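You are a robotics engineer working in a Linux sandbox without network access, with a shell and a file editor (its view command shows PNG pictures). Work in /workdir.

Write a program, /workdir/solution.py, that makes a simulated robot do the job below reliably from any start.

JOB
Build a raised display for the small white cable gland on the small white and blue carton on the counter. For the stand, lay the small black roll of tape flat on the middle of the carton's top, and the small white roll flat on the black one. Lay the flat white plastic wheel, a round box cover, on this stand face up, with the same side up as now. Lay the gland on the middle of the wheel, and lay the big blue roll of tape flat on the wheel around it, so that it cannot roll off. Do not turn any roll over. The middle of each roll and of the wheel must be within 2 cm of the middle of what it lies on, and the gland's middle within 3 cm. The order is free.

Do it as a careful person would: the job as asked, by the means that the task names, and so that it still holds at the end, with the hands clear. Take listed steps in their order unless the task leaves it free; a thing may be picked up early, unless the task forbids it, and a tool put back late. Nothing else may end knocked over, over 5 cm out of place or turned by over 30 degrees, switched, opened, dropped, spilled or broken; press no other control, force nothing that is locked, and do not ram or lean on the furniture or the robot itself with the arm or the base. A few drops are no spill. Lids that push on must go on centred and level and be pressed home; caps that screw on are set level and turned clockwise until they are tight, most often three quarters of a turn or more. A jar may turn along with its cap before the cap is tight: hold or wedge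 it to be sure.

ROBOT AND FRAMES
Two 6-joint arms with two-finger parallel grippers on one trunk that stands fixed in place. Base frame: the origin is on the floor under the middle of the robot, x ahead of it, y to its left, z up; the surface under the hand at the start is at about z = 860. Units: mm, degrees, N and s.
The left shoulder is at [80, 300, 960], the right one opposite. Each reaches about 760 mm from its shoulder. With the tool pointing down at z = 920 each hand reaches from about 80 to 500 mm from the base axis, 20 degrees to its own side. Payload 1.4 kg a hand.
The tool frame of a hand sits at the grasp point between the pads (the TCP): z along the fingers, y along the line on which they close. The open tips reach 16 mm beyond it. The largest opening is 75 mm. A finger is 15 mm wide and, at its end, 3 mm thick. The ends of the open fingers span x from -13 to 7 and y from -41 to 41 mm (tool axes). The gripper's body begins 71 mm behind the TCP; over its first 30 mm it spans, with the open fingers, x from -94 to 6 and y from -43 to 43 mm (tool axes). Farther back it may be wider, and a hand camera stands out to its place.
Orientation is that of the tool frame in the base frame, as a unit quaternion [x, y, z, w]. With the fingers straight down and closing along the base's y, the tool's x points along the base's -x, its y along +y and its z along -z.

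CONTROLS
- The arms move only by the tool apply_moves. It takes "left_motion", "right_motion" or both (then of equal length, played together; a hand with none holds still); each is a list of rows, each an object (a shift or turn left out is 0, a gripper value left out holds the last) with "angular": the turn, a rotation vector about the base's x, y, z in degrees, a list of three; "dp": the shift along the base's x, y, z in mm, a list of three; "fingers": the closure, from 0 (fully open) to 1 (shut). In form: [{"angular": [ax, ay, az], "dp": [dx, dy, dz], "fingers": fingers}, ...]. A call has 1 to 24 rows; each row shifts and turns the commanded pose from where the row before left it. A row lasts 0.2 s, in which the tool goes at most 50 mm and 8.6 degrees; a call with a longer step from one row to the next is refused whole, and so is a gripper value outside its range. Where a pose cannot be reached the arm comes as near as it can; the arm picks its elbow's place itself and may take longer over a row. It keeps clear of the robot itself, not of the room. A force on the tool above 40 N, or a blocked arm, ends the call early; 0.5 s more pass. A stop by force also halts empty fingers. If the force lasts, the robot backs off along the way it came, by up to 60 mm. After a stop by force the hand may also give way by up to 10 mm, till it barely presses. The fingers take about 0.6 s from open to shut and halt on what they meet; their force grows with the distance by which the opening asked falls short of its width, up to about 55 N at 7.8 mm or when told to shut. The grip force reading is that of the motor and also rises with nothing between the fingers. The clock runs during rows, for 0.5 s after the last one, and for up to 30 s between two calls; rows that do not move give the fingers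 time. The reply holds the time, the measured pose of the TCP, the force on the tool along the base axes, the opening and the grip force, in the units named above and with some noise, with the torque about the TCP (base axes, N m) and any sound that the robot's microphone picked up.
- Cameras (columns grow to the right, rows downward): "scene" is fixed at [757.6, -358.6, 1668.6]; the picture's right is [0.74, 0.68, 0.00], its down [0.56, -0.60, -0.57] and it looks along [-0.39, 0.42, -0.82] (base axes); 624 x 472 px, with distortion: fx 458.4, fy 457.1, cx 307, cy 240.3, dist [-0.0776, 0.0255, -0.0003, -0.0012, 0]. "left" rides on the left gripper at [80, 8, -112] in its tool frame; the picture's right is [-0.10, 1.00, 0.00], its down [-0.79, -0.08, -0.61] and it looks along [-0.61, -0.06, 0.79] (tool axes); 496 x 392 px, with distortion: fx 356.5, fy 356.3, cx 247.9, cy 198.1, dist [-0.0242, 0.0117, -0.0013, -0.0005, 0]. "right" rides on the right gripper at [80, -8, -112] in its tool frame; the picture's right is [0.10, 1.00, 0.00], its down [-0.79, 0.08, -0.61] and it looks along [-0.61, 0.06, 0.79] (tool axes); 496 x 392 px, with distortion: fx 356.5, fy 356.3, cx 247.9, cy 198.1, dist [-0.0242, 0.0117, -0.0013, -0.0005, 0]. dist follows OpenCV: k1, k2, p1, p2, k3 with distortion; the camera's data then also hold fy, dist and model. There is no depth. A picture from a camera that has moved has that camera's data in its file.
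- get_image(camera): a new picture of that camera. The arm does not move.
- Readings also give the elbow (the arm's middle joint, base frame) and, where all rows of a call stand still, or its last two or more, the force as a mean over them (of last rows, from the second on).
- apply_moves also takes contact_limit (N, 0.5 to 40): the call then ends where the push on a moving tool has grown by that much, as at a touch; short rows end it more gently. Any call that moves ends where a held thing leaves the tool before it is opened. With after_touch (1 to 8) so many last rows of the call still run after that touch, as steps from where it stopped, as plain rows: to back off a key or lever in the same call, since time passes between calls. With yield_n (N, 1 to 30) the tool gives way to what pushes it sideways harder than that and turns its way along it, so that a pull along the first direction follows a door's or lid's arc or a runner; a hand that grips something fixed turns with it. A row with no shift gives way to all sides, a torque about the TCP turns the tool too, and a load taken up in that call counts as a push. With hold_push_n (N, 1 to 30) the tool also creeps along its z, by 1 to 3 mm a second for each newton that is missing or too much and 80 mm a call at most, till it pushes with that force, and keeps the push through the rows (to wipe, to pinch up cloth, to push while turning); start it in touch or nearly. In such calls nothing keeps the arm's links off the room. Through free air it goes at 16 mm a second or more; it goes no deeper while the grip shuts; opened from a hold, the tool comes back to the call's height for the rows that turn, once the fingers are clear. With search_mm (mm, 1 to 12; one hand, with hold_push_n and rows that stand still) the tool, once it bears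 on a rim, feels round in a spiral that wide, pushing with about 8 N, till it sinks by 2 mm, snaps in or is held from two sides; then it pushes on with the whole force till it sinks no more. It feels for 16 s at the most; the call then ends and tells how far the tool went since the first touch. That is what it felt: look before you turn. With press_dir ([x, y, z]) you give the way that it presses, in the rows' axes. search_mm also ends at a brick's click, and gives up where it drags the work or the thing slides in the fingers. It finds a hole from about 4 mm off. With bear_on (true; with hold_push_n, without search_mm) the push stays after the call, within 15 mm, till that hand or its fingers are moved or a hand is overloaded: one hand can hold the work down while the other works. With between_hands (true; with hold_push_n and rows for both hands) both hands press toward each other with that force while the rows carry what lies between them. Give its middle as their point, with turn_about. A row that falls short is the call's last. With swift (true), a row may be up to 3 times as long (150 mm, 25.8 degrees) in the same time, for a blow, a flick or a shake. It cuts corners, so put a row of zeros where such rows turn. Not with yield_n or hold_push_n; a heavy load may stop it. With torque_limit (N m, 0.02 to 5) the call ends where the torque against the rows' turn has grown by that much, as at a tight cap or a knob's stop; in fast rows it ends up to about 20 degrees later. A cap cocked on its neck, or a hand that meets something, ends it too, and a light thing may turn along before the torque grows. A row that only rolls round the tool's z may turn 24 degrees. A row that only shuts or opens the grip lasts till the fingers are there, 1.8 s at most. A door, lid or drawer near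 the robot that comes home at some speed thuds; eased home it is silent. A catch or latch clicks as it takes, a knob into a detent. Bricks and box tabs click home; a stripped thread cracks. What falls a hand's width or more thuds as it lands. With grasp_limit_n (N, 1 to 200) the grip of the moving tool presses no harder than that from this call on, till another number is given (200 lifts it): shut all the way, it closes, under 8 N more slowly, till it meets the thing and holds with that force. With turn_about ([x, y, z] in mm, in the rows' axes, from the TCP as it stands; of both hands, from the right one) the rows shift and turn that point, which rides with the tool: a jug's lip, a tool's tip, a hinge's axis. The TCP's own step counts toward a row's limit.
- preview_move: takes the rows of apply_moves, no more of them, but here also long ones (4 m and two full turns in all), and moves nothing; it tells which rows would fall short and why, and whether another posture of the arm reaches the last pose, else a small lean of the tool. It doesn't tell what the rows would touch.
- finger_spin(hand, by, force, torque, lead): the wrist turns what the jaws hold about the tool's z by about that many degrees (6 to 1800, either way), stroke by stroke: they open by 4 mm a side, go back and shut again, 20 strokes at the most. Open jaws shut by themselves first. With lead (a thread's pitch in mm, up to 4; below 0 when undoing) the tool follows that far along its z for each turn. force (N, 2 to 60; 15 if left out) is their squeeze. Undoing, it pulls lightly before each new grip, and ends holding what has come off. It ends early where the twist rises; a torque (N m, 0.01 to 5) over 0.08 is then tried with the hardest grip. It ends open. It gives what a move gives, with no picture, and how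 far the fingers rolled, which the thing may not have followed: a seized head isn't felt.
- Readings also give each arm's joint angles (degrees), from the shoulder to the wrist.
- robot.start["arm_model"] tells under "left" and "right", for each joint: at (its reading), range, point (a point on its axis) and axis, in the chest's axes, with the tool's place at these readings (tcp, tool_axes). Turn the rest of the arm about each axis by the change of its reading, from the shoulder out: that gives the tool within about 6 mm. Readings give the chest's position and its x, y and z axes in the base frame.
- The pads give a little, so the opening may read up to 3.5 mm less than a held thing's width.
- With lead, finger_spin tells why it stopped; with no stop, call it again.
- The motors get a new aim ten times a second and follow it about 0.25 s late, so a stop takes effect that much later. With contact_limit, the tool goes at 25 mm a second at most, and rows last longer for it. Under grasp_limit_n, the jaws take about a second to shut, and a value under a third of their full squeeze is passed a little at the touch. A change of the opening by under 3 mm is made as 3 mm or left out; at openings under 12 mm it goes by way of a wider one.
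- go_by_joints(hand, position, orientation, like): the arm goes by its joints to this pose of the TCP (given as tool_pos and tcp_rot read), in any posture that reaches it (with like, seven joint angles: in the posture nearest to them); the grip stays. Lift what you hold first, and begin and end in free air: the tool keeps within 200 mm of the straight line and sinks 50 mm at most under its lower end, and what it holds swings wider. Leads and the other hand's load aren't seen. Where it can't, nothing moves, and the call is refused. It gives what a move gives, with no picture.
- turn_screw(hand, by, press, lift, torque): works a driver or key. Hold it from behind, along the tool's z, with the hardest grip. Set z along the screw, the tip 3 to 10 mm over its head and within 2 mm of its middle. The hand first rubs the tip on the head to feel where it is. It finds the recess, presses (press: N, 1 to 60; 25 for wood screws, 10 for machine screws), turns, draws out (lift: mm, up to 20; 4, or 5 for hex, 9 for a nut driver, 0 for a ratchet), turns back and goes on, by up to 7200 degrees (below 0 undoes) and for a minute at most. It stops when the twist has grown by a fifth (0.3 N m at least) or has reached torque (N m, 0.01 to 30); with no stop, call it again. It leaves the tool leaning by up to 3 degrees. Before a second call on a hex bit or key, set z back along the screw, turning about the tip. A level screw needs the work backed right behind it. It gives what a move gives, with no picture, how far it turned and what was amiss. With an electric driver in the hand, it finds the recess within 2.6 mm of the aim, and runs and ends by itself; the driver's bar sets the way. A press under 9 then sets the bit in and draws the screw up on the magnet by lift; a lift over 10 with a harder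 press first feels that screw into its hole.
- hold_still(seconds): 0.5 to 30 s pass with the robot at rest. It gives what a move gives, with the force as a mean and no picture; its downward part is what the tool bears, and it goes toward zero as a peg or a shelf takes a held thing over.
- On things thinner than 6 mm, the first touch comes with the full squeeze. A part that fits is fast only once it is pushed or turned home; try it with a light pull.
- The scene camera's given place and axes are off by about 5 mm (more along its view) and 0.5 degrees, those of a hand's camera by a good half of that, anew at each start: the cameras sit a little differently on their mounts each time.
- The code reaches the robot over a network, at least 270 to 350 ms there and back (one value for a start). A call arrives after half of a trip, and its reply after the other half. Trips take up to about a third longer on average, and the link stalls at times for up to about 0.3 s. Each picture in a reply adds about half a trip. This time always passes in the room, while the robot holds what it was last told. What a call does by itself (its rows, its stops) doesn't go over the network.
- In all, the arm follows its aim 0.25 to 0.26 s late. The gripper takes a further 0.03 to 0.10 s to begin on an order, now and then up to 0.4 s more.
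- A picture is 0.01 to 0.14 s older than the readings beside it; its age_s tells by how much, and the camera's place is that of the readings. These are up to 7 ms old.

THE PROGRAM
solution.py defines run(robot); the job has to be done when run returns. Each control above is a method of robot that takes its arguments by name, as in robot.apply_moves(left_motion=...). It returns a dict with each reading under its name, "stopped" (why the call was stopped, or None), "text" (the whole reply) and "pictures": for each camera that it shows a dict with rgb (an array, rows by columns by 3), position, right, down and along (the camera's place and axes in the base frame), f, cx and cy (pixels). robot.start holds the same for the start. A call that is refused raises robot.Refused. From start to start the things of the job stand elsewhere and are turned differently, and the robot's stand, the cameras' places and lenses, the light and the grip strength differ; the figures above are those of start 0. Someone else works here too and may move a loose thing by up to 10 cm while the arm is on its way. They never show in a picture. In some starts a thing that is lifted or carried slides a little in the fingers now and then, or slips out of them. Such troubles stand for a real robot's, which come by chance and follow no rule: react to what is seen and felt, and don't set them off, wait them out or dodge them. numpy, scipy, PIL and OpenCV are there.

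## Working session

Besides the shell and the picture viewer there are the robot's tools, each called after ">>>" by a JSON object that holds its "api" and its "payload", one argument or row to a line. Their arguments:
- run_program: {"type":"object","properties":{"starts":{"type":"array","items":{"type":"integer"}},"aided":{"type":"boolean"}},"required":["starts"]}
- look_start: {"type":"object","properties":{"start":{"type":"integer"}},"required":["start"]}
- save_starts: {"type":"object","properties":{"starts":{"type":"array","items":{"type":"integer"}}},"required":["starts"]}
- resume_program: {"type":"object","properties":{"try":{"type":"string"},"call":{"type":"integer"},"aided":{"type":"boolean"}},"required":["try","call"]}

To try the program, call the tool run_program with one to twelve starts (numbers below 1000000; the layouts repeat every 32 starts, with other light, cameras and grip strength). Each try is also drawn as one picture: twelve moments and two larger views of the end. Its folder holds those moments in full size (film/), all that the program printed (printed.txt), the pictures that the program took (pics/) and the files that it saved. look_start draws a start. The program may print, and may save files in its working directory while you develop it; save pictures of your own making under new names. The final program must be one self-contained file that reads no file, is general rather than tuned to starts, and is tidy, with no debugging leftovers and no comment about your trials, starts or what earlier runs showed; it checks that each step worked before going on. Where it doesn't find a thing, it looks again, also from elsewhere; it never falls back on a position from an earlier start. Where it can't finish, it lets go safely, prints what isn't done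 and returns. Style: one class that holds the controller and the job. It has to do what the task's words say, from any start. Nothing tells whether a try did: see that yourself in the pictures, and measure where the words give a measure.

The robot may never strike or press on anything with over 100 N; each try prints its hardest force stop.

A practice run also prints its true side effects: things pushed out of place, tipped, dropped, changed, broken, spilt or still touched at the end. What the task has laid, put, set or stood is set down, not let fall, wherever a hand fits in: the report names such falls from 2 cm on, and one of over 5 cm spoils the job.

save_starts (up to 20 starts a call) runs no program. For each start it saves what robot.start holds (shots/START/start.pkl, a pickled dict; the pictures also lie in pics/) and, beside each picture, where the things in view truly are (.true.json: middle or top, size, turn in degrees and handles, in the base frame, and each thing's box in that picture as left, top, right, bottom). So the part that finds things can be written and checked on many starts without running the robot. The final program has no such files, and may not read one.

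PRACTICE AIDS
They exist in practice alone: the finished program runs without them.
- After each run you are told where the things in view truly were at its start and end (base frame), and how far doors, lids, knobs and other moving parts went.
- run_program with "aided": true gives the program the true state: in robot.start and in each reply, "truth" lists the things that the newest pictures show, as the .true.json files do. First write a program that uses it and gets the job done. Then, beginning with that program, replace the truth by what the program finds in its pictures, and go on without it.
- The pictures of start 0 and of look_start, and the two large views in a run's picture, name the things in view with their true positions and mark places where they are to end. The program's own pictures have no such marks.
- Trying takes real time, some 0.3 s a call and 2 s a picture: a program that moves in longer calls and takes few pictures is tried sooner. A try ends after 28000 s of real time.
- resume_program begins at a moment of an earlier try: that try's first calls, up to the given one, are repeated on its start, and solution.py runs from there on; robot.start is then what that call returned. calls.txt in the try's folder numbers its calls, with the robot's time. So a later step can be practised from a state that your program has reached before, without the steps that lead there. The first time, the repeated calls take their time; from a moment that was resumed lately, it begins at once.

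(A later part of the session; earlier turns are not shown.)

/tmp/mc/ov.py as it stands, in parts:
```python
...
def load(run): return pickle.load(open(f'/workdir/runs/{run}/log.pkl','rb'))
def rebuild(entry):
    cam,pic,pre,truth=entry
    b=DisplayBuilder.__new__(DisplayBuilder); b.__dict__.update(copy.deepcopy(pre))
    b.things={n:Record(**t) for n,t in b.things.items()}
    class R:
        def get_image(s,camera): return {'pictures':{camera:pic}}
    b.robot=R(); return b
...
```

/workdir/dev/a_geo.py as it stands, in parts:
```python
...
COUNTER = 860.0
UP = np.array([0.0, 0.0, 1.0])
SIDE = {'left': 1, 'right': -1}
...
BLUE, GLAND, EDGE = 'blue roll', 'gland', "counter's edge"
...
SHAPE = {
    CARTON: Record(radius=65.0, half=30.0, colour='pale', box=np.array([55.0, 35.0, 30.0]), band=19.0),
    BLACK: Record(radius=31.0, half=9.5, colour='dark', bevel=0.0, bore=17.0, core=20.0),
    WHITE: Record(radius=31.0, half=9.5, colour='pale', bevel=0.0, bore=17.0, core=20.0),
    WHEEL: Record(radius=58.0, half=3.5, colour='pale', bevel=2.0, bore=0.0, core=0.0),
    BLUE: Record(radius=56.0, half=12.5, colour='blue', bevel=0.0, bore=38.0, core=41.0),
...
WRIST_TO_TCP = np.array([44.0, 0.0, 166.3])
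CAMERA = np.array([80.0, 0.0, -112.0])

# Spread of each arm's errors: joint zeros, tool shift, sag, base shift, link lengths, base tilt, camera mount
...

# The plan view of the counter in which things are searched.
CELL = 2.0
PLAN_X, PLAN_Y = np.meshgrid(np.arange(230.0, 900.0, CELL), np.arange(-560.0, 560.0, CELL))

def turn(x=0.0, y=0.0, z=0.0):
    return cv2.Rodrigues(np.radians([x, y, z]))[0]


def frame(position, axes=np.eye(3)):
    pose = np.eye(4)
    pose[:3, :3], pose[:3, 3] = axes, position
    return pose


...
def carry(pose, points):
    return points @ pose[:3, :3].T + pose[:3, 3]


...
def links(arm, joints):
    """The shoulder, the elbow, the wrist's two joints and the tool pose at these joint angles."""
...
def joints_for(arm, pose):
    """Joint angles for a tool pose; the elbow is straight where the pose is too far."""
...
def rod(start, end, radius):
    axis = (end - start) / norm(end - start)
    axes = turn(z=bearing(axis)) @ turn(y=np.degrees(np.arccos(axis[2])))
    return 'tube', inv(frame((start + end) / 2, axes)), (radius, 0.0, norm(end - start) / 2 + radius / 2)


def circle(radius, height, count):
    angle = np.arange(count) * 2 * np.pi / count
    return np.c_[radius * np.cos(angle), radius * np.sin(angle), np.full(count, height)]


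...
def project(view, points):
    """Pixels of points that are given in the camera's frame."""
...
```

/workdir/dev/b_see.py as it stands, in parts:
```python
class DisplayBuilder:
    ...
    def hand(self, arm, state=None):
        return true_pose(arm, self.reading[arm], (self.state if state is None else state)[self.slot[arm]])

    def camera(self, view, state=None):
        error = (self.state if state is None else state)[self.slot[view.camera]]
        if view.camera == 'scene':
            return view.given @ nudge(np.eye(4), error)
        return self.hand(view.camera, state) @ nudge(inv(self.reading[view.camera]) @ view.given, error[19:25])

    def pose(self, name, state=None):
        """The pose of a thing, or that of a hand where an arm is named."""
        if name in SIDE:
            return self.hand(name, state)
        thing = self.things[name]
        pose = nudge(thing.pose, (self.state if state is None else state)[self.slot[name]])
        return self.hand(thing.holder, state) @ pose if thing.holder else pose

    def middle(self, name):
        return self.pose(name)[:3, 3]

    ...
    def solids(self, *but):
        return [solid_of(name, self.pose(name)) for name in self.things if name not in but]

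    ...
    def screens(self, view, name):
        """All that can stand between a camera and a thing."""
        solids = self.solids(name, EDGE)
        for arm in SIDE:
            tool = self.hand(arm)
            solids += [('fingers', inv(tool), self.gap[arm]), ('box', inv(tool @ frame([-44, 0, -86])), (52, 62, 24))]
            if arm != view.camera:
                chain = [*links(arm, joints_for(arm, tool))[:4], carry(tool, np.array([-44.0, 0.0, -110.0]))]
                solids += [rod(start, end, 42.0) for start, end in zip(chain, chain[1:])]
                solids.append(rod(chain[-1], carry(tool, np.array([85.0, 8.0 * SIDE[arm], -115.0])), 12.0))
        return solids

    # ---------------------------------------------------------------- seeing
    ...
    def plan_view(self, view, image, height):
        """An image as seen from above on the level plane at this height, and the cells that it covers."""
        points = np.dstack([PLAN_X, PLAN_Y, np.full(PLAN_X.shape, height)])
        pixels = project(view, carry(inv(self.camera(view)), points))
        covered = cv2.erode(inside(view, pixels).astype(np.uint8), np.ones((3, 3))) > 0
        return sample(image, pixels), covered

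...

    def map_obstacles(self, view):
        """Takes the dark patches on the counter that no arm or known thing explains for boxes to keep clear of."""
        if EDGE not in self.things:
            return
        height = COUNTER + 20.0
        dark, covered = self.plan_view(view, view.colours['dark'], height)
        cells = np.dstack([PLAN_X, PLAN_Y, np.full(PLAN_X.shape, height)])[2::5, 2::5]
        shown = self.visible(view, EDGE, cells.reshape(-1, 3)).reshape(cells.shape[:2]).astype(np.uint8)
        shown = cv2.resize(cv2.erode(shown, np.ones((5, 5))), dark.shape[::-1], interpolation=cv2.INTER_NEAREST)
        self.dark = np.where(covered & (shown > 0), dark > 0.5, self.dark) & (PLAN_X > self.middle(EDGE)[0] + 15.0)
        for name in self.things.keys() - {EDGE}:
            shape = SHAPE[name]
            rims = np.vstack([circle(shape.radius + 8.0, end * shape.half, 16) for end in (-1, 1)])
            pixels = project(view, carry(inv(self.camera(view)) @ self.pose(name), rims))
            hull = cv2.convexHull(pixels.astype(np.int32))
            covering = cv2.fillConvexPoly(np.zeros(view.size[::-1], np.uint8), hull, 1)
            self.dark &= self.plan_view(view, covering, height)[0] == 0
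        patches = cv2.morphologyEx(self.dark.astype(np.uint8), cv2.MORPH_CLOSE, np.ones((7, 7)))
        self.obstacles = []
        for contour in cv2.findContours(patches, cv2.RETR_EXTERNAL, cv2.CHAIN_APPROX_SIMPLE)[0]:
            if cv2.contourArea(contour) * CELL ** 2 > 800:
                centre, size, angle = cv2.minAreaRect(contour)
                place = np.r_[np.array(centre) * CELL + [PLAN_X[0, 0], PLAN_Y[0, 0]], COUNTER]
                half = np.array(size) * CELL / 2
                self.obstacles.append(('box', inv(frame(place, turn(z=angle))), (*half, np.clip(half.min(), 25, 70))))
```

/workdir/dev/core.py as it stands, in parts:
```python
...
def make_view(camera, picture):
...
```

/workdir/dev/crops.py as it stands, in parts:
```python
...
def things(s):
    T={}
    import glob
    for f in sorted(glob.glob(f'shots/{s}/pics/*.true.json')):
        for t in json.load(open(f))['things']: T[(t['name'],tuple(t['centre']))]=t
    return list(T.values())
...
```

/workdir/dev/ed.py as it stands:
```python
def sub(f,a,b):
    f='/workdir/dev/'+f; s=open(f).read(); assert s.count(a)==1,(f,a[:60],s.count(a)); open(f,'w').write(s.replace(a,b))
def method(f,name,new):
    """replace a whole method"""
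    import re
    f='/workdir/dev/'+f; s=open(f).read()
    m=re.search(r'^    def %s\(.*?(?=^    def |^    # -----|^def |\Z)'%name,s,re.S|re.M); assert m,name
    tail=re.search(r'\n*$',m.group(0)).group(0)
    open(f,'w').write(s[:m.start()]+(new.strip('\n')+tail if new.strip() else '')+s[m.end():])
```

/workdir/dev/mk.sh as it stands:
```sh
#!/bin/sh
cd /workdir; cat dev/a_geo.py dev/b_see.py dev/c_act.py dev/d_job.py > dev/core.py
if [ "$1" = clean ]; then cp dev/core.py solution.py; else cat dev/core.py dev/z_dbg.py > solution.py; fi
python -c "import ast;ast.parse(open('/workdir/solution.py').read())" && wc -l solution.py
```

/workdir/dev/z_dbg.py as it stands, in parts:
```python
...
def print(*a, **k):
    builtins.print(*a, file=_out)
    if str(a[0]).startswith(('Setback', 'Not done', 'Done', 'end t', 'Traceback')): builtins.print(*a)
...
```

View /workdir/viz/dk.png

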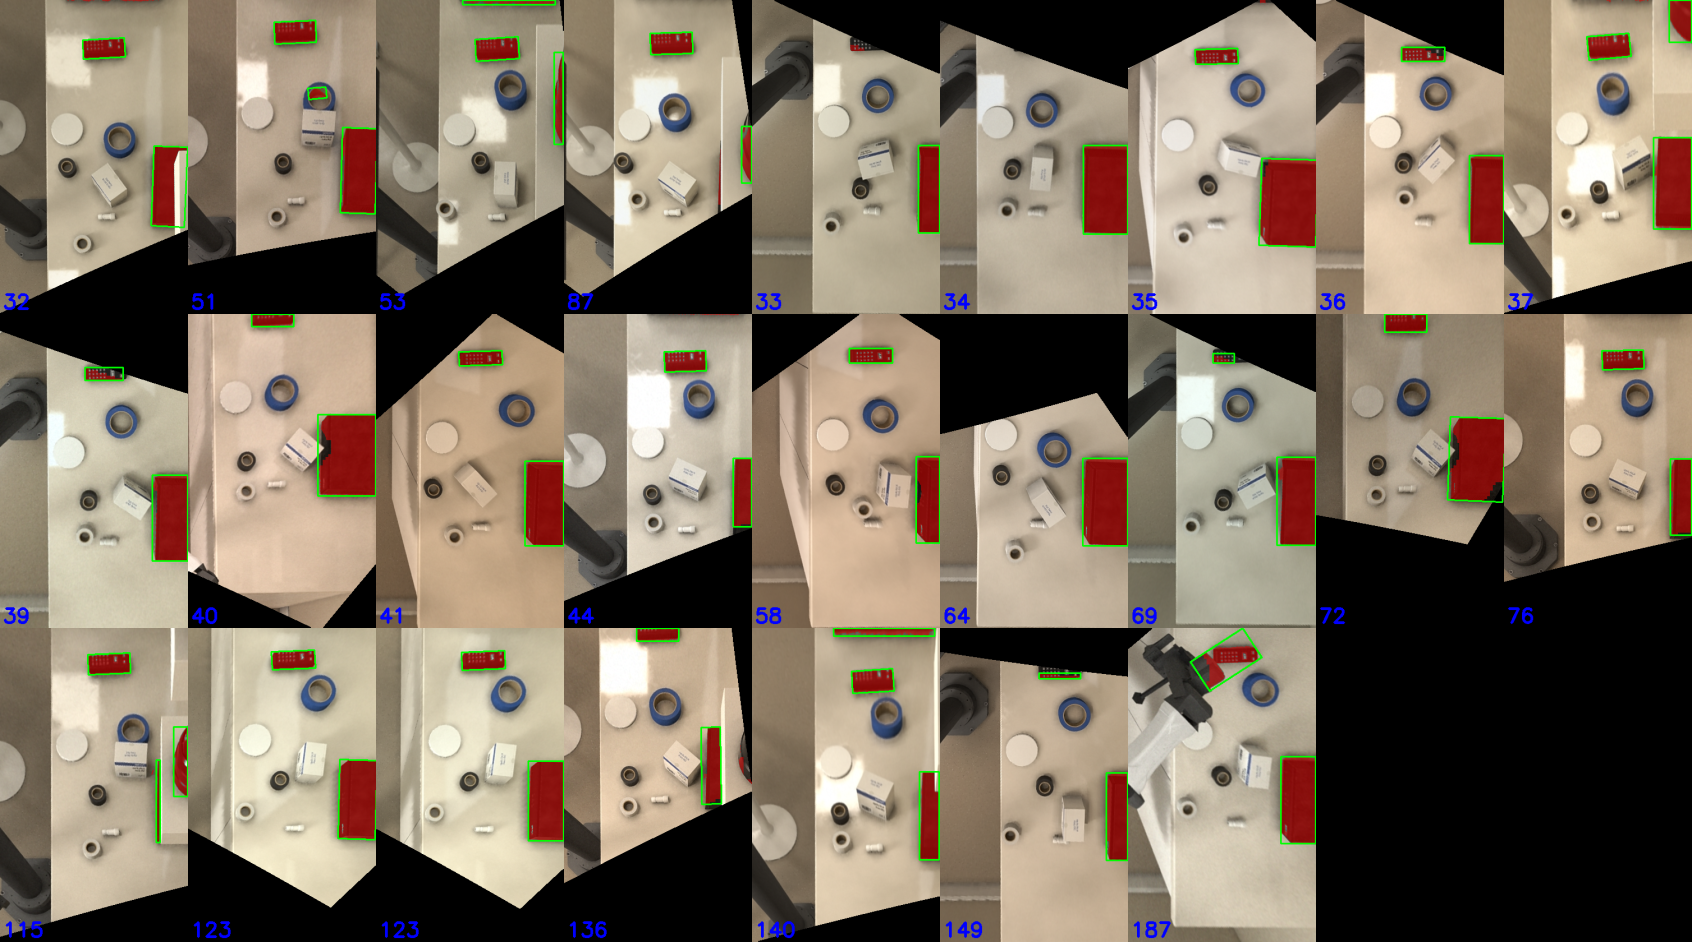

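```bash
cd /workdir/dev; python - <<'E'
from ed import *
method('b_see.py','map_obstacles','''    def cells_behind(self, view, points):
        """The cells of the plan view that the hull of these points covers."""
        pixels = project(view, carry(inv(self.camera(view)), points)).astype(np.int32)
        covering = cv2.fillConvexPoly(np.zeros(view.size[::-1], np.uint8), cv2.convexHull(pixels), 1)
        return self.plan_view(view, covering, OBSTACLE_LEVEL)[0] > 0

    def map_obstacles(self, view):
        """Takes the dark patches on the counter that no arm or known thing explains for boxes to keep clear of."""
        if EDGE not in self.things:
            return
        dark, shown = self.plan_view(view, view.colours['dark'], OBSTACLE_LEVEL)
        girth = np.vstack([circle(90.0, height, 12) for height in (-60.0, 60.0)])
        for arm in SIDE:
            *joints, tool = links(arm, joints_for(arm, self.hand(arm)))
            for part in (joints[:2], joints[1:3], [*joints[2:], tool[:3, 3], carry(tool, CAMERA)]):
                shown &= ~self.cells_behind(view, np.vstack([point + girth for point in part]))
        self.dark = np.where(shown, dark > 0.5, self.dark) & (PLAN_X > self.middle(EDGE)[0] + 15.0)
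        for name in self.things.keys() - {EDGE}:
            rims = np.vstack([circle(SHAPE[name].radius + 8.0, end * SHAPE[name].half, 16) for end in (-1, 1)])
            self.dark &= ~self.cells_behind(view, carry(self.pose(name), rims))
        patches = cv2.morphologyEx(self.dark.astype(np.uint8), cv2.MORPH_CLOSE, np.ones((7, 7)))
        self.obstacles = []
        for contour in cv2.findContours(patches, cv2.RETR_EXTERNAL, cv2.CHAIN_APPROX_SIMPLE)[0]:
            if cv2.contourArea(contour) * CELL ** 2 > 800:
                centre, size, angle = cv2.minAreaRect(contour)
                place = np.r_[np.array(centre) * CELL + [PLAN_X[0, 0], PLAN_Y[0, 0]], COUNTER]
                half = np.array(size) * CELL / 2
                self.obstacles.append(('box', inv(frame(place, turn(z=angle))), (*half, np.clip(half.min(), 25, 70))))
''')
sub('a_geo.py',"# The plan view of the counter in which things are searched.\nCELL = 2.0\n","# The plan view of the counter in which things are searched, and the height at which it maps obstacles.\nCELL, OBSTACLE_LEVEL = 2.0, COUNTER + 20.0\n")
E
cd ..; dev/mk.sh; timeout 500 python dev/dk2.py
```

```text
1556 solution.py
25 0.2248558730000001
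```

View /workdir/viz/dk.png

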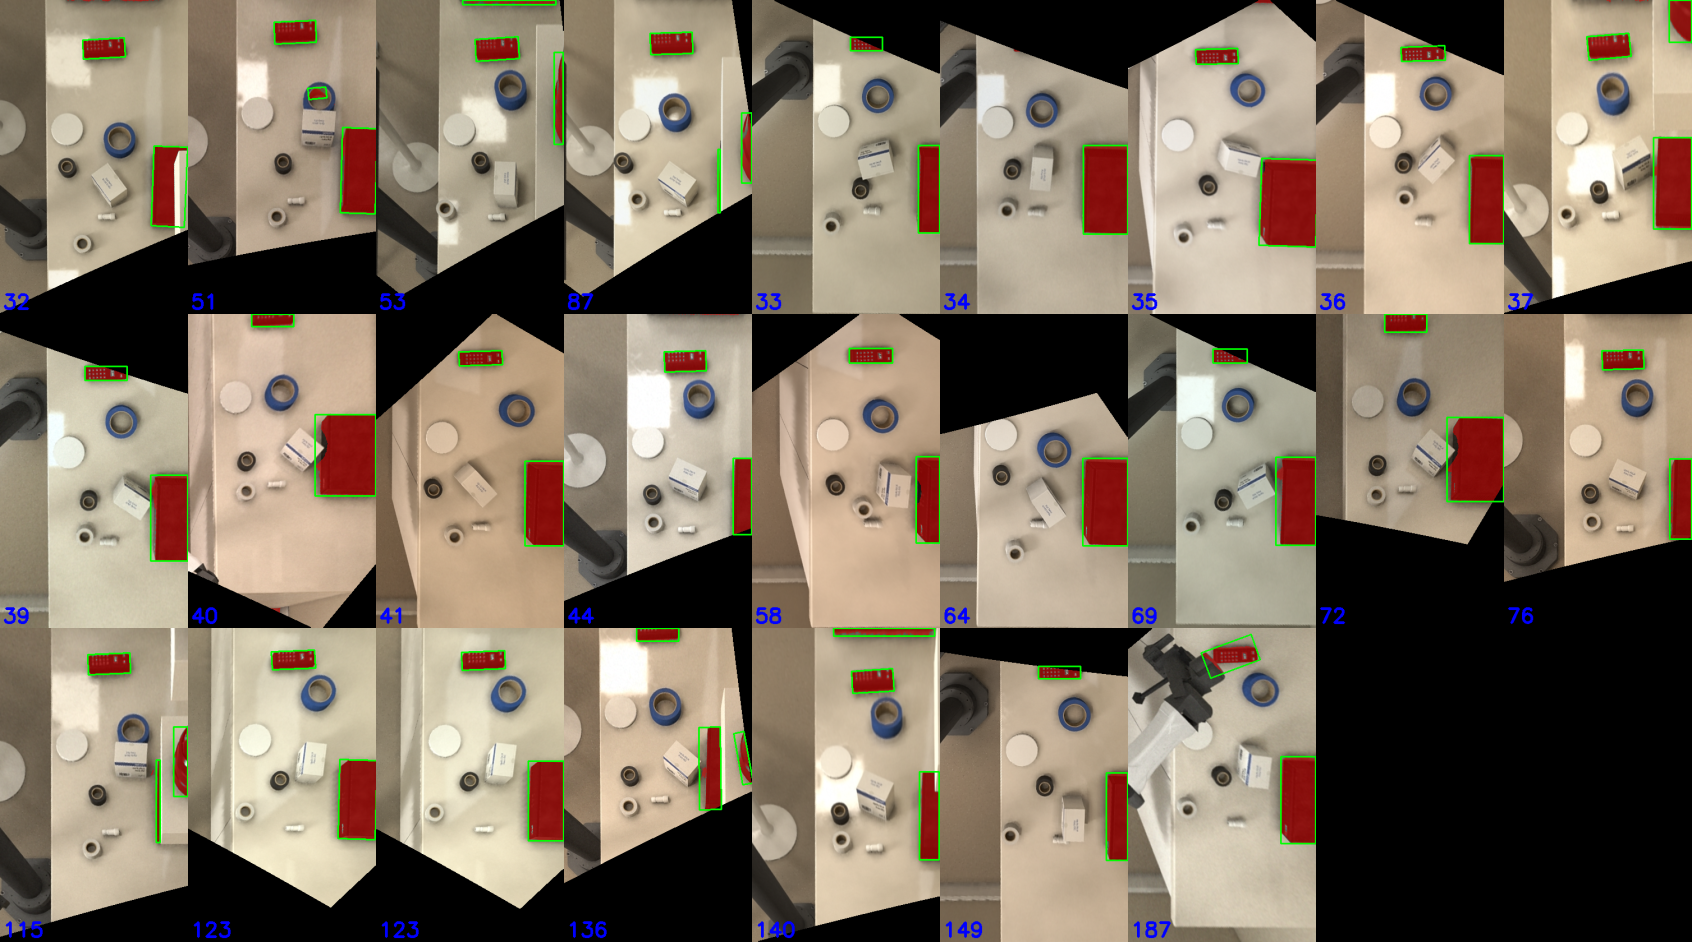

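```bash
cd /workdir; cat > /tmp/arm.py <<'E'
import sys; sys.path.insert(0,'/workdir/dev')
from ov import *
L=load('034_start187'); ims=[]
for i in (10,62):
    b=rebuild(L[i]); v=make_view('scene',L[i][1]); im=cv2.resize(L[i][1]['rgb'][...,::-1].copy(),None,fx=2,fy=2); C=inv(b.camera(v))
    for arm in SIDE:
        *j,tool=links(arm,joints_for(arm,b.hand(arm)))
        ax=(j[3]-j[2])/74
        for p,c in zip(j+[tool[:3,3],carry(tool,CAMERA),j[3]-70*tool[:3,2],j[3]+70*ax],[(255,0,0),(0,255,0),(0,0,255),(0,255,255),(255,0,255),(255,255,0),(0,128,255),(255,255,255)]):
            q=project(v,carry(C,p[None]))[0]; cv2.circle(im,(int(q[0]*2),int(q[1]*2)),5,c,-1)
        print(arm,[p.round() for p in j],tool[:3,3].round(),carry(C,j[3][None])[0,2], b.camera(v)[:3,3])
    ims.append(im[:, :1000])
cv2.imwrite('/workdir/viz/dk.png',ims[0])
E
python /tmp/arm.py
```

```text
left [array([ 75., 314., 960.]), array([  71.,  311., 1224.]), array([ 253.,  481., 1262.]), array([ 269.,  496., 1191.])] [ 276.  500. 1019.] 1365.5841275924063 [ -88.2 -799.1 1898.4]
right [array([  74., -314.,  960.]), array([  67., -307., 1224.]), array([ 248., -479., 1260.]), array([ 264., -495., 1190.])] [ 270. -501. 1018.] 826.5970085160039 [ -88.2 -799.1 1898.4]
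left [array([ 75., 313., 960.]), array([  73.,  312., 1224.]), array([ 258.,  479., 1262.]), array([ 273.,  493., 1191.])] [ 279.  494. 1019.] 1362.6848141148866 [ -78.1 -796.7 1902.8]
right [array([  75., -314.,  960.]), array([  65., -305., 1224.]), array([ 246., -476., 1263.]), array([ 263., -492., 1193.])] [ 270. -499. 1021.] 823.2724863312898 [ -78.1 -796.7 1902.8]
```

View /workdir/viz/dk.png

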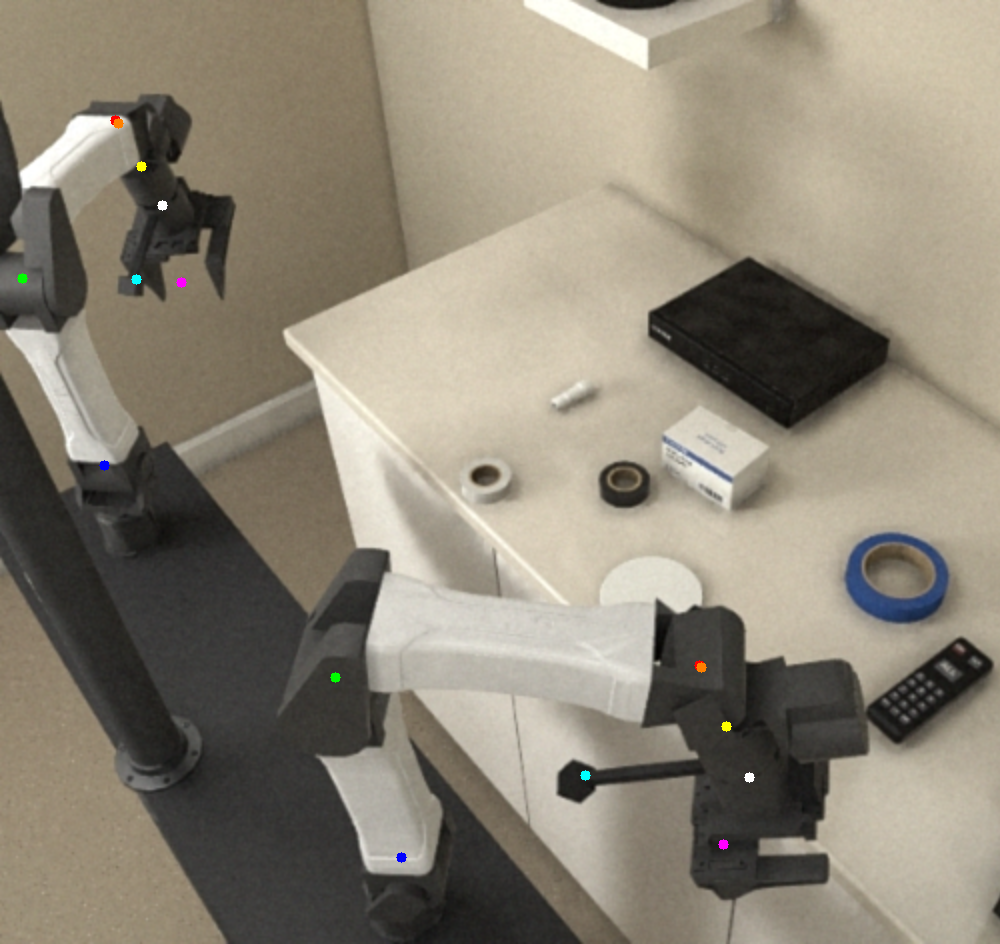

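```bash
cd /workdir/dev; python - <<'E'
from ed import *
sub('a_geo.py',"CAMERA = np.array([80.0, 0.0, -112.0])\n","CAMERA, WRIST_MOTOR = np.array([[80.0, 0.0, -112.0], [-145.0, 0.0, -175.0]])\n")
sub('b_see.py',"[*joints[2:], tool[:3, 3], carry(tool, CAMERA)]","[joints[2], *carry(tool, np.array([UP, CAMERA, WRIST_MOTOR]))]".replace('UP','0 * UP'))
sub('b_see.py',"""            for part in (joints[:2], joints[1:3], [joints[2], *carry(tool, np.array([0 * UP, CAMERA, WRIST_MOTOR]))]):
""","""            hand = [*joints[2:], tool[:3, 3], carry(tool, CAMERA), carry(tool, WRIST_MOTOR)]
            for part in (joints[:2], joints[1:3], hand):
""")
sub('b_see.py',"""                solids.append(rod(chain[-1], carry(tool, np.array([85.0, 8.0 * SIDE[arm], -115.0])), 12.0))
""","""                solids.append(rod(chain[-1], carry(tool, np.array([85.0, 8.0 * SIDE[arm], -115.0])), 12.0))
                solids.append(rod(chain[-2], carry(tool, WRIST_MOTOR), 34.0))
""")
E
cd ..; dev/mk.sh; timeout 500 python dev/dk2.py; cat > /tmp/all.py <<'E'
import sys,glob; sys.path.insert(0,'/workdir/dev')
from ov import *
from multiprocessing import Pool
def one(r):
    name=r.split('/')[-2]; L=load(name); T=[]
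    for i,e in enumerate(L[:-1]):
        if e[0]!='scene' or i==0: continue
        b=rebuild(L[i+1]); b.reading=e[2]['reading']; b.gap=e[2]['gap']; b.dark=np.zeros(PLAN_X.shape,bool)
        b.things={n:Record(**t) for n,t in e[2]['things'].items()}; b.state=e[2]['state']
        v=make_view('scene',e[1]); b.map_obstacles(v)
        T.append(' '.join('%d,%d:%dx%d'%(*inv(o[1])[:2,3],max(o[2][:2]),min(o[2][:2])) for o in b.obstacles if inv(o[1])[0,3]<740 and abs(inv(o[1])[1,3])<500))
    return name+'\n   '+' | '.join(T[:14])
if __name__=='__main__':
    R=sorted(glob.glob('/workdir/runs/03[24]*_start*/log.pkl'))+sorted(glob.glob('/workdir/runs/02*_start[34][05]/log.pkl'))
    with Pool(4) as p: print('\n'.join(p.map(one,R)))
E
timeout 500 python /tmp/all.py
```

```text
1558 solution.py
25 0.239158443
032_start123
    |  | 612,-444:77x32 |  |  | 613,-444:77x31 | 612,-444:76x31 | 611,-444:75x31 | 612,-443:76x31 | 612,-444:76x32 |  |  | 612,-444:76x32 | 612,-443:76x31
032_start136
    |  |  |  |  |  |  |  |  |  |  |  |  | 
032_start140
   727,-379:36x11 | 722,-379:39x14 | 662,-375:74x39 | 725,-378:37x11 | 723,-380:39x15 | 662,-375:74x39 | 660,-376:74x39 | 689,-377:45x39 | 684,-377:50x39 | 660,-376:74x39 | 661,-375:74x39 | 661,-375:74x39 | 661,-375:74x39 | 
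032_start149
   654,-392:75x21 | 656,-400:74x22 | 656,-400:74x22 | 656,-400:74x22 | 656,-400:74x22 | 656,-400:74x22 | 656,-400:74x22 | 655,-400:75x22 | 655,-400:75x22 | 655,-400:75x22 | 655,-400:75x22 | 655,-400:75x22 | 655,-400:75x22 | 655,-400:75x22
034_start187
    | 610,-466:78x28 | 610,-466:78x27 |  | 609,-466:78x27 | 610,-466:78x27 |  |  |  |  |  |  |  | 
021_start35
   546,-356:76x25 | 546,-356:76x25 | 545,-357:76x26 | 546,-357:76x26 | 546,-357:76x26 | 546,-357:76x26 | 546,-357:76x26 | 546,-356:75x25 | 546,-356:75x25 | 546,-357:75x26 | 546,-356:75x25 | 546,-356:75x25 | 547,-357:75x27 | 547,-357:75x27
021_start40
    |  |  |  |  |  |  |  |  |  |  |  |  | 
```

>>> {"api": "run_program", "payload": {
  "starts": [187,219]
}}

```text
start 187: the program ran to its end; ended at 630 s after 278 calls; force stops 0; side effects: none; picture: runs/035_start187/film.png
truly, at the start (base frame, mm): insulating tape middle [556.0, -20.0, 869.0], turned -55.0 degrees; network plug box middle [656.0, -72.0, 890.0], turned 97.0 degrees; insulating tape middle [431.0, 94.0, 869.0], turned -106.0 degrees; white junction box cover middle [470.0, -170.0, 863.0], turned -90.0 degrees; cable gland middle [618.0, 150.0, 870.0], turned -91.0 degrees; masking tape middle [693.0, -333.0, 872.0], turned -136.0 degrees; gland nut middle [588.0, 151.0, 868.0], turned -91.0 degrees; remote six button middle [588.0, -468.0, 882.0], slid to -0.0 (shut 0.0, open 1.0); remote control middle [605.0, -456.0, 871.0], turned -92.0 degrees; remote three button middle [601.0, -469.0, 882.0], slid to -0.0 (shut 0.0, open 1.0); remote all views button middle [630.0, -457.0, 882.0], slid to -0.0 (shut 0.0, open 2.0); remote power button middle [660.0, -447.0, 882.0], slid to -0.0 (shut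 0.0, open 2.0); remote view button middle [660.0, -469.0, 882.0], slid to -0.0 (shut 0.0, open 2.0); left cupboard left door middle [422.0, 292.0, 448.0], turned to 0.0 degrees (shut 0.0, open 95.0)
truly, at the end (base frame, mm): insulating tape middle [659.0, -72.0, 929.0], turned -63.0 degrees; network plug box middle [656.0, -72.0, 890.0], turned 97.0 degrees; white junction box cover middle [658.0, -68.0, 961.0], turned -106.0 degrees; cable gland middle [669.0, -76.0, 974.0], turned -122.0 degrees; masking tape middle [660.0, -68.0, 977.0], turned -126.0 degrees; remote forward button middle [549.0, -467.0, 882.0], slid to -0.0 (shut 0.0, open 1.0); remote play button middle [549.0, -454.0, 882.0], slid to -0.0 (shut 0.0, open 1.0); remote rewind button middle [549.0, -441.0, 882.0], slid to -0.0 (shut 0.0, open 1.0); remote plus button middle [562.0, -467.0, 882.0], slid to -0.0 (shut 0.0, open 1.0); remote zero button middle [562.0, -454.0, 882.0], slid to -0.0 (shut 0.0, open 1.0); remote minus button middle [562.0, -442.0, 882.0], slid to -0.0 (shut 0.0, open 1.0); remote nine button middle [575.0, -468.0, 882.0], slid to -0.0 (shut 0.0, open 1.0); remote eight button middle [575.0, -455.0, 882.0], slid to -0.0 (shut 0.0, open 1.0); remote seven button middle [575.0, -442.0, 882.0], slid to -0.0 (shut 0.0, open 1.0); remote six button middle [588.0, -468.0, 882.0], slid to -0.0 (shut 0.0, open 1.0); remote five button middle [588.0, -455.0, 882.0], slid to -0.0 (shut 0.0, open 1.0)
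truly, parts that move: remote six button slides from 0 (shut) to 1 (open) mm: -0 at the start, -0 to -0 on the way, -0 at the end; remote three button slides from 0 (shut) to 1 (open) mm: -0 at the start, -0 to -0 on the way, -0 at the end; remote all views button slides from 0 (shut) to 2 (open) mm: -0 at the start, -0 to -0 on the way, -0 at the end; remote power button slides from 0 (shut) to 2 (open) mm: -0 at the start, -0 to -0 on the way, -0 at the end; remote view button slides from 0 (shut) to 2 (open) mm: -0 at the start, -0 to -0 on the way, -0 at the end; left cupboard left door turns from 0 (shut) to 95 (open) degrees: 0 at the start, 0 to 0 on the way, 0 at the end; remote play button slides from 0 (shut) to 1 (open) mm: -0 at the start, -0 to -0 on the way, -0 at the end; remote rewind button slides from 0 (shut) to 1 (open) mm: -0 at the start, -0 to -0 on the way, -0 at the end
Done. Off the middle: black roll 3 mm, white roll 6 mm, wheel 5 mm, blue roll 1 mm, gland 6 mm.
end t630 calls 278 cpu 98

start 219: the program ran to its end; ended at 526 s after 253 calls; force stops 0; side effects: none; picture: runs/035_start219/film.png
truly, at the start (base frame, mm): insulating tape middle [556.0, -20.0, 869.0], turned -55.0 degrees; network plug box middle [656.0, -72.0, 890.0], turned 97.0 degrees; insulating tape middle [431.0, 94.0, 869.0], turned -106.0 degrees; white junction box cover middle [470.0, -170.0, 863.0], turned -90.0 degrees; cable gland middle [618.0, 150.0, 870.0], turned -91.0 degrees; masking tape middle [693.0, -333.0, 872.0], turned -136.0 degrees; remote plus button middle [562.0, -467.0, 882.0], slid to -0.0 (shut 0.0, open 1.0); gland nut middle [588.0, 151.0, 868.0], turned -91.0 degrees; remote nine button middle [575.0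, -468.0, 882.0], slid to -0.0 (shut 0.0, open 1.0); remote five button middle [588.0, -455.0, 882.0], slid to -0.0 (shut 0.0, open 1.0); remote six button middle [588.0, -468.0, 882.0], slid to -0.0 (shut 0.0, open 1.0); remote two button middle [601.0, -456.0, 882.0], slid to -0.0 (shut 0.0, open 1.0); remote control middle [605.0, -456.0, 871.0], turned -92.0 degrees; remote three button middle [601.0, -469.0, 882.0], slid to -0.0 (shut 0.0, open 1.0); remote all views button middle [630.0, -457.0, 882.0], slid to -0.0 (shut 0.0, open 2.0); remote power button middle [660.0, -447.0, 882.0], slid to -0.0 (shut 0.0, open 2.0)
truly, at the end (base frame, mm): network plug box middle [656.0, -72.0, 890.0], turned 97.0 degrees; white junction box cover middle [659.0, -70.0, 961.0], turned -62.0 degrees; cable gland middle [667.0, -83.0, 975.0], turned -125.0 degrees; masking tape middle [658.0, -72.0, 977.0], turned -115.0 degrees; remote forward button middle [549.0, -467.0, 882.0], slid to -0.0 (shut 0.0, open 1.0); remote play button middle [549.0, -454.0, 882.0], slid to -0.0 (shut 0.0, open 1.0); remote rewind button middle [549.0, -441.0, 882.0], slid to -0.0 (shut 0.0, open 1.0); remote plus button middle [562.0, -467.0, 882.0], slid to -0.0 (shut 0.0, open 1.0); remote zero button middle [562.0, -454.0, 882.0], slid to -0.0 (shut 0.0, open 1.0); remote minus button middle [562.0, -442.0, 882.0], slid to -0.0 (shut 0.0, open 1.0); remote nine button middle [575.0, -468.0, 882.0], slid to -0.0 (shut 0.0, open 1.0); remote eight button middle [575.0, -455.0, 882.0], slid to -0.0 (shut 0.0, open 1.0); remote seven button middle [575.0, -442.0, 882.0], slid to -0.0 (shut 0.0, open 1.0); remote six button middle [588.0, -468.0, 882.0], slid to -0.0 (shut 0.0, open 1.0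); remote five button middle [588.0, -455.0, 882.0], slid to -0.0 (shut 0.0, open 1.0); remote four button middle [588.0, -442.0, 882.0], slid to -0.0 (shut 0.0, open 1.0)
truly, parts that move: remote plus button slides from 0 (shut) to 1 (open) mm: -0 at the start, -0 to -0 on the way, -0 at the end; remote nine button slides from 0 (shut) to 1 (open) mm: -0 at the start, -0 to -0 on the way, -0 at the end; remote five button slides from 0 (shut) to 1 (open) mm: -0 at the start, -0 to -0 on the way, -0 at the end; remote six button slides from 0 (shut) to 1 (open) mm: -0 at the start, -0 to -0 on the way, -0 at the end; remote two button slides from 0 (shut) to 1 (open) mm: -0 at the start, -0 to -0 on the way, -0 at the end; remote three button slides from 0 (shut) to 1 (open) mm: -0 at the start, -0 to -0 on the way, -0 at the end; remote all views button slides from 0 (shut) to 2 (open) mm: -0 at the start, -0 to -0 on the way, -0 at the end; remote power button slides from 0 (shut) to 2 (open) mm: -0 at the start, -0 to -0 on the way, -0 at the end
Done. Off the middle: black roll 5 mm, white roll 2 mm, wheel 3 mm, blue roll 2 mm, gland 7 mm.
end t525 calls 253 cpu 74
```

```bash
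cd /workdir; grep "obst\|PICK\|Setback" runs/035_start187/detail.txt | cut -c1-130 | head -12; python - <<'E'
import glob,json,numpy as np
seen={}
for f in glob.glob('runs/*_start*/pics/*scene.json')+glob.glob('shots/*/pics/*scene.json'):
    k=int(f.split('start')[-1].split('/')[0]) if f.startswith('runs') else int(f.split('/')[1])
    if k in seen: continue
    try: p=json.load(open(f)); seen[k]=(p['position'],p['along'],p['f'])
    except Exception as e: pass
rows=sorted((np.degrees(np.arctan2(a[1],a[0])),np.degrees(np.arcsin(-a[2])),k,p,f) for k,(p,a,f) in seen.items())
print(len(rows)); print(' | '.join('%d: h%.0f p%.0f'%(k,h,pt) for h,pt,k,p,f in rows))
print(np.min([r[3] for r in rows],0),np.max([r[3] for r in rows],0),min(r[4] for r in rows),max(r[4] for r in rows))
E
```

```text
   obst [([836, 53], [155, 62, 62])]
   obst [([835, 52], [156, 63, 63])]
   obst [([835, 52], [156, 63, 63]), ([610, -467], [28, 78, 28])]
   obst [([834, 51], [62, 154, 62]), ([610, -467], [28, 78, 28])]
PICK c34 t110 black roll right at [565.9 -25.5 869.4] h28 p42
   obst [([833, 51], [155, 65, 65]), ([610, -467], [28, 78, 28])]
PICK c74 t193 white roll right at [440.1  89.3 869.6] h46 p39
   obst [([833, 50], [154, 65, 65]), ([610, -467], [28, 78, 28])]
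   obst [([833, 49], [155, 65, 65]), ([610, -467], [28, 78, 28])]
PICK c142 t336 wheel left at [ 421.4 -175.6  863.5] h-15 p22
   obst [([833, 49], [155, 65, 65]), ([610, -467], [28, 78, 28])]
PICK c180 t425 blue roll right at [ 702.6 -339.6  872.4] h-4 p37
101
161: h-123 p40 | 87: h-121 p42 | 127: h-121 p43 | 2: h-121 p46 | 10: h-119 p53 | 53: h-119 p38 | 42: h-119 p53 | 29: h-118 p39 | 116: h-117 p54 | 136: h-117 p47 | 122: h-116 p34 | 155: h-114 p35 | 7: h-114 p44 | 32: h-114 p55 | 200: h-111 p48 | 104: h-111 p49 | 44: h-111 p45 | 106: h-109 p44 | 19: h-107 p43 | 168: h-107 p52 | 115: h-105 p47 | 37: h-105 p30 | 111: h-104 p52 | 30: h-103 p37 | 140: h-103 p33 | 76: h-103 p52 | 128: h-102 p40 | 124: h-101 p44 | 119: h-101 p48 | 51: h-100 p46 | 239: h-100 p43 | 12: h-97 p36 | 100: h-96 p40 | 72: h-80 p42 | 40: h-66 p55 | 123: h-62 p52 | 27: h-53 p46 | 21: h48 p46 | 41: h48 p53 | 187: h50 p45 | 9: h51 p56 | 213: h52 p49 | 58: h55 p50 | 118: h56 p49 | 31: h60 p46 | 112: h61 p56 | 35: h63 p51 | 129: h63 p53 | 24: h63 p44 | 101: h68 p50 | 105: h70 p53 | 64: h76 p44 | 3: h78 p55 | 117: h80 p48 | 103: h83 p49 | 113: h84 p49 | 154: h84 p55 | 13: h86 p54 | 131: h86 p48 | 259: h87 p49 | 107: h96 p46 | 109: h97 p55 | 5: h97 p46 | 149: h98 p54 | 125: h100 p57 | 4: h100 p45 | 110: h101 p46 | 114: h101 p57 | 121: h101 p32 | 22: h103 p48 | 17: h103 p50 | 20: h103 p42 | 1: h105 p49 | 39: h108 p58 | 244: h109 p36 | 8: h109 p36 | 14: h110 p54 | 34: h110 p51 | 120: h111 p54 | 274: h111 p44 | 6: h112 p55 | 18: h112 p47 | 15: h112 p49 | 70: h113 p45 | 33: h113 p48 | 11: h113 p53 | 36: h114 p52 | 25: h114 p53 | 26: h114 p49 | 69: h115 p48 | 55: h115 p54 | 108: h116 p40 | 219: h117 p57 | 130: h117 p56 | 16: h118 p50 | 230: h121 p56 | 102: h121 p55 | 126: h123 p57 | 23: h123 p50 | 28: h125 p58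 | 0: h133 p55
[ -93.9 -907.7 1418.6] [ 896.1  999.5 2315.1] 411.3 593.3
```

>>> {"api": "save_starts", "payload": {
  "starts": [300,301,302,303,304,305,306,307,308,309,310,311,312,313,314,315,316,317,318,319]
}}

```text
shots/300: start.pkl, pics/000_scene.true.json, pics/000_right.true.json, pics/000_left.true.json
shots/301: start.pkl, pics/000_scene.true.json, pics/000_right.true.json, pics/000_left.true.json
shots/302: start.pkl, pics/000_scene.true.json, pics/000_right.true.json, pics/000_left.true.json
shots/303: start.pkl, pics/000_scene.true.json, pics/000_right.true.json, pics/000_left.true.json
shots/304: start.pkl, pics/000_scene.true.json, pics/000_right.true.json, pics/000_left.true.json
shots/305: start.pkl, pics/000_scene.true.json, pics/000_right.true.json, pics/000_left.true.json
shots/306: start.pkl, pics/000_scene.true.json, pics/000_right.true.json, pics/000_left.true.json
shots/307: start.pkl, pics/000_scene.true.json, pics/000_right.true.json, pics/000_left.true.json
shots/308: start.pkl, pics/000_scene.true.json, pics/000_right.true.json, pics/000_left.true.json
shots/309: start.pkl, pics/000_scene.true.json, pics/000_right.true.json, pics/000_left.true.json
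shots/310: start.pkl, pics/000_scene.true.json, pics/000_right.true.json, pics/000_left.true.json
shots/311: start.pkl, pics/000_scene.true.json, pics/000_right.true.json, pics/000_left.true.json
shots/312: start.pkl, pics/000_scene.true.json, pics/000_right.true.json, pics/000_left.true.json
shots/313: start.pkl, pics/000_scene.true.json, pics/000_right.true.json, pics/000_left.true.json
shots/314: start.pkl, pics/000_scene.true.json, pics/000_right.true.json, pics/000_left.true.json
shots/315: start.pkl, pics/000_scene.true.json, pics/000_right.true.json, pics/000_left.true.json
shots/316: start.pkl, pics/000_scene.true.json, pics/000_right.true.json, pics/000_left.true.json
shots/317: start.pkl, pics/000_scene.true.json, pics/000_right.true.json, pics/000_left.true.json
shots/318: start.pkl, pics/000_scene.true.json, pics/000_right.true.json, pics/000_left.true.json
shots/319: start.pkl, pics/000_scene.true.json, pics/000_right.true.json, pics/000_left.true.json
```

>>> {"api": "save_starts", "payload": {
  "starts": [320,321,322,323,324,325,326,327,328,329,330,331,332,333,334,335,336,337,338,339]
}}

```text
shots/320: start.pkl, pics/000_scene.true.json, pics/000_right.true.json, pics/000_left.true.json
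shots/321: start.pkl, pics/000_scene.true.json, pics/000_right.true.json, pics/000_left.true.json
shots/322: start.pkl, pics/000_scene.true.json, pics/000_right.true.json, pics/000_left.true.json
shots/323: start.pkl, pics/000_scene.true.json, pics/000_right.true.json, pics/000_left.true.json
shots/324: start.pkl, pics/000_scene.true.json, pics/000_right.true.json, pics/000_left.true.json
shots/325: start.pkl, pics/000_scene.true.json, pics/000_right.true.json, pics/000_left.true.json
shots/326: start.pkl, pics/000_scene.true.json, pics/000_right.true.json, pics/000_left.true.json
shots/327: start.pkl, pics/000_scene.true.json, pics/000_right.true.json, pics/000_left.true.json
shots/328: start.pkl, pics/000_scene.true.json, pics/000_right.true.json, pics/000_left.true.json
shots/329: start.pkl, pics/000_scene.true.json, pics/000_right.true.json, pics/000_left.true.json
shots/330: start.pkl, pics/000_scene.true.json, pics/000_right.true.json, pics/000_left.true.json
shots/331: start.pkl, pics/000_scene.true.json, pics/000_right.true.json, pics/000_left.true.json
shots/332: start.pkl, pics/000_scene.true.json, pics/000_right.true.json, pics/000_left.true.json
shots/333: start.pkl, pics/000_scene.true.json, pics/000_right.true.json, pics/000_left.true.json
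shots/334: start.pkl, pics/000_scene.true.json, pics/000_right.true.json, pics/000_left.true.json
shots/335: start.pkl, pics/000_scene.true.json, pics/000_right.true.json, pics/000_left.true.json
shots/336: start.pkl, pics/000_scene.true.json, pics/000_right.true.json, pics/000_left.true.json
shots/337: start.pkl, pics/000_scene.true.json, pics/000_right.true.json, pics/000_left.true.json
shots/338: start.pkl, pics/000_scene.true.json, pics/000_right.true.json, pics/000_left.true.json
shots/339: start.pkl, pics/000_scene.true.json, pics/000_right.true.json, pics/000_left.true.json
```

>>> {"api": "save_starts", "payload": {
  "starts": [340,341,342,343,344,345,346,347,348,349,350,351,352,353,354,355,356,357,358,359]
}}

```text
shots/340: start.pkl, pics/000_scene.true.json, pics/000_right.true.json, pics/000_left.true.json
shots/341: start.pkl, pics/000_scene.true.json, pics/000_right.true.json, pics/000_left.true.json
shots/342: start.pkl, pics/000_scene.true.json, pics/000_right.true.json, pics/000_left.true.json
shots/343: start.pkl, pics/000_scene.true.json, pics/000_right.true.json, pics/000_left.true.json
shots/344: start.pkl, pics/000_scene.true.json, pics/000_right.true.json, pics/000_left.true.json
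shots/345: start.pkl, pics/000_scene.true.json, pics/000_right.true.json, pics/000_left.true.json
shots/346: start.pkl, pics/000_scene.true.json, pics/000_right.true.json, pics/000_left.true.json
shots/347: start.pkl, pics/000_scene.true.json, pics/000_right.true.json, pics/000_left.true.json
shots/348: start.pkl, pics/000_scene.true.json, pics/000_right.true.json, pics/000_left.true.json
shots/349: start.pkl, pics/000_scene.true.json, pics/000_right.true.json, pics/000_left.true.json
shots/350: start.pkl, pics/000_scene.true.json, pics/000_right.true.json, pics/000_left.true.json
shots/351: start.pkl, pics/000_scene.true.json, pics/000_right.true.json, pics/000_left.true.json
shots/352: start.pkl, pics/000_scene.true.json, pics/000_right.true.json, pics/000_left.true.json
shots/353: start.pkl, pics/000_scene.true.json, pics/000_right.true.json, pics/000_left.true.json
shots/354: start.pkl, pics/000_scene.true.json, pics/000_right.true.json, pics/000_left.true.json
shots/355: start.pkl, pics/000_scene.true.json, pics/000_right.true.json, pics/000_left.true.json
shots/356: start.pkl, pics/000_scene.true.json, pics/000_right.true.json, pics/000_left.true.json
shots/357: start.pkl, pics/000_scene.true.json, pics/000_right.true.json, pics/000_left.true.json
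shots/358: start.pkl, pics/000_scene.true.json, pics/000_right.true.json, pics/000_left.true.json
shots/359: start.pkl, pics/000_scene.true.json, pics/000_right.true.json, pics/000_left.true.json
```

>>> {"api": "save_starts", "payload": {
  "starts": [360,361,362,363,364,365,366,367,368,369,370,371,372,373,374,375,376,377,378,379]
}}

```text
shots/360: start.pkl, pics/000_scene.true.json, pics/000_right.true.json, pics/000_left.true.json
shots/361: start.pkl, pics/000_scene.true.json, pics/000_right.true.json, pics/000_left.true.json
shots/362: start.pkl, pics/000_scene.true.json, pics/000_right.true.json, pics/000_left.true.json
shots/363: start.pkl, pics/000_scene.true.json, pics/000_right.true.json, pics/000_left.true.json
shots/364: start.pkl, pics/000_scene.true.json, pics/000_right.true.json, pics/000_left.true.json
shots/365: start.pkl, pics/000_scene.true.json, pics/000_right.true.json, pics/000_left.true.json
shots/366: start.pkl, pics/000_scene.true.json, pics/000_right.true.json, pics/000_left.true.json
shots/367: start.pkl, pics/000_scene.true.json, pics/000_right.true.json, pics/000_left.true.json
shots/368: start.pkl, pics/000_scene.true.json, pics/000_right.true.json, pics/000_left.true.json
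shots/369: start.pkl, pics/000_scene.true.json, pics/000_right.true.json, pics/000_left.true.json
shots/370: start.pkl, pics/000_scene.true.json, pics/000_right.true.json, pics/000_left.true.json
shots/371: start.pkl, pics/000_scene.true.json, pics/000_right.true.json, pics/000_left.true.json
shots/372: start.pkl, pics/000_scene.true.json, pics/000_right.true.json, pics/000_left.true.json
shots/373: start.pkl, pics/000_scene.true.json, pics/000_right.true.json, pics/000_left.true.json
shots/374: start.pkl, pics/000_scene.true.json, pics/000_right.true.json, pics/000_left.true.json
shots/375: start.pkl, pics/000_scene.true.json, pics/000_right.true.json, pics/000_left.true.json
shots/376: start.pkl, pics/000_scene.true.json, pics/000_right.true.json, pics/000_left.true.json
shots/377: start.pkl, pics/000_scene.true.json, pics/000_right.true.json, pics/000_left.true.json
shots/378: start.pkl, pics/000_scene.true.json, pics/000_right.true.json, pics/000_left.true.json
shots/379: start.pkl, pics/000_scene.true.json, pics/000_right.true.json, pics/000_left.true.json
```

```bash
cd /workdir; python - <<'E'
import glob,json,numpy as np
rows=[]
for k in range(300,380):
    try: p=json.load(open(f'shots/{k}/pics/000_scene.json'))
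    except Exception: continue
    a=p['along']; rows.append((np.degrees(np.arctan2(a[1],a[0])),np.degrees(np.arcsin(-a[2])),k,p['position']))
print(len(rows)); print(' | '.join('%d: h%.0f p%.0f x%.0f z%.0f'%(k,h,pt,p[0],p[2]) for h,pt,k,p in sorted(rows) if abs(h)<80 or pt<35 or abs(h)>124))
E
```

```text
80
350: h-117 p34 x810 z1467 | 311: h-114 p32 x841 z1573 | 308: h-109 p30 x711 z1451 | 353: h-95 p35 x575 z1472 | 378: h-75 p44 x352 z1611 | 328: h-67 p48 x146 z1636 | 371: h-51 p51 x138 z1703 | 302: h50 p37 x-369 z2003 | 329: h55 p56 x207 z1741 | 355: h57 p56 x61 z2028 | 342: h57 p51 x169 z1682 | 333: h62 p57 x217 z1702 | 317: h64 p54 x252 z1754 | 377: h65 p52 x224 z1647 | 349: h66 p54 x266 z1751 | 326: h69 p50 x174 z1911 | 336: h71 p48 x95 z2212 | 351: h75 p50 x239 z1887 | 376: h76 p41 x309 z1607 | 344: h79 p40 x285 z1819
```

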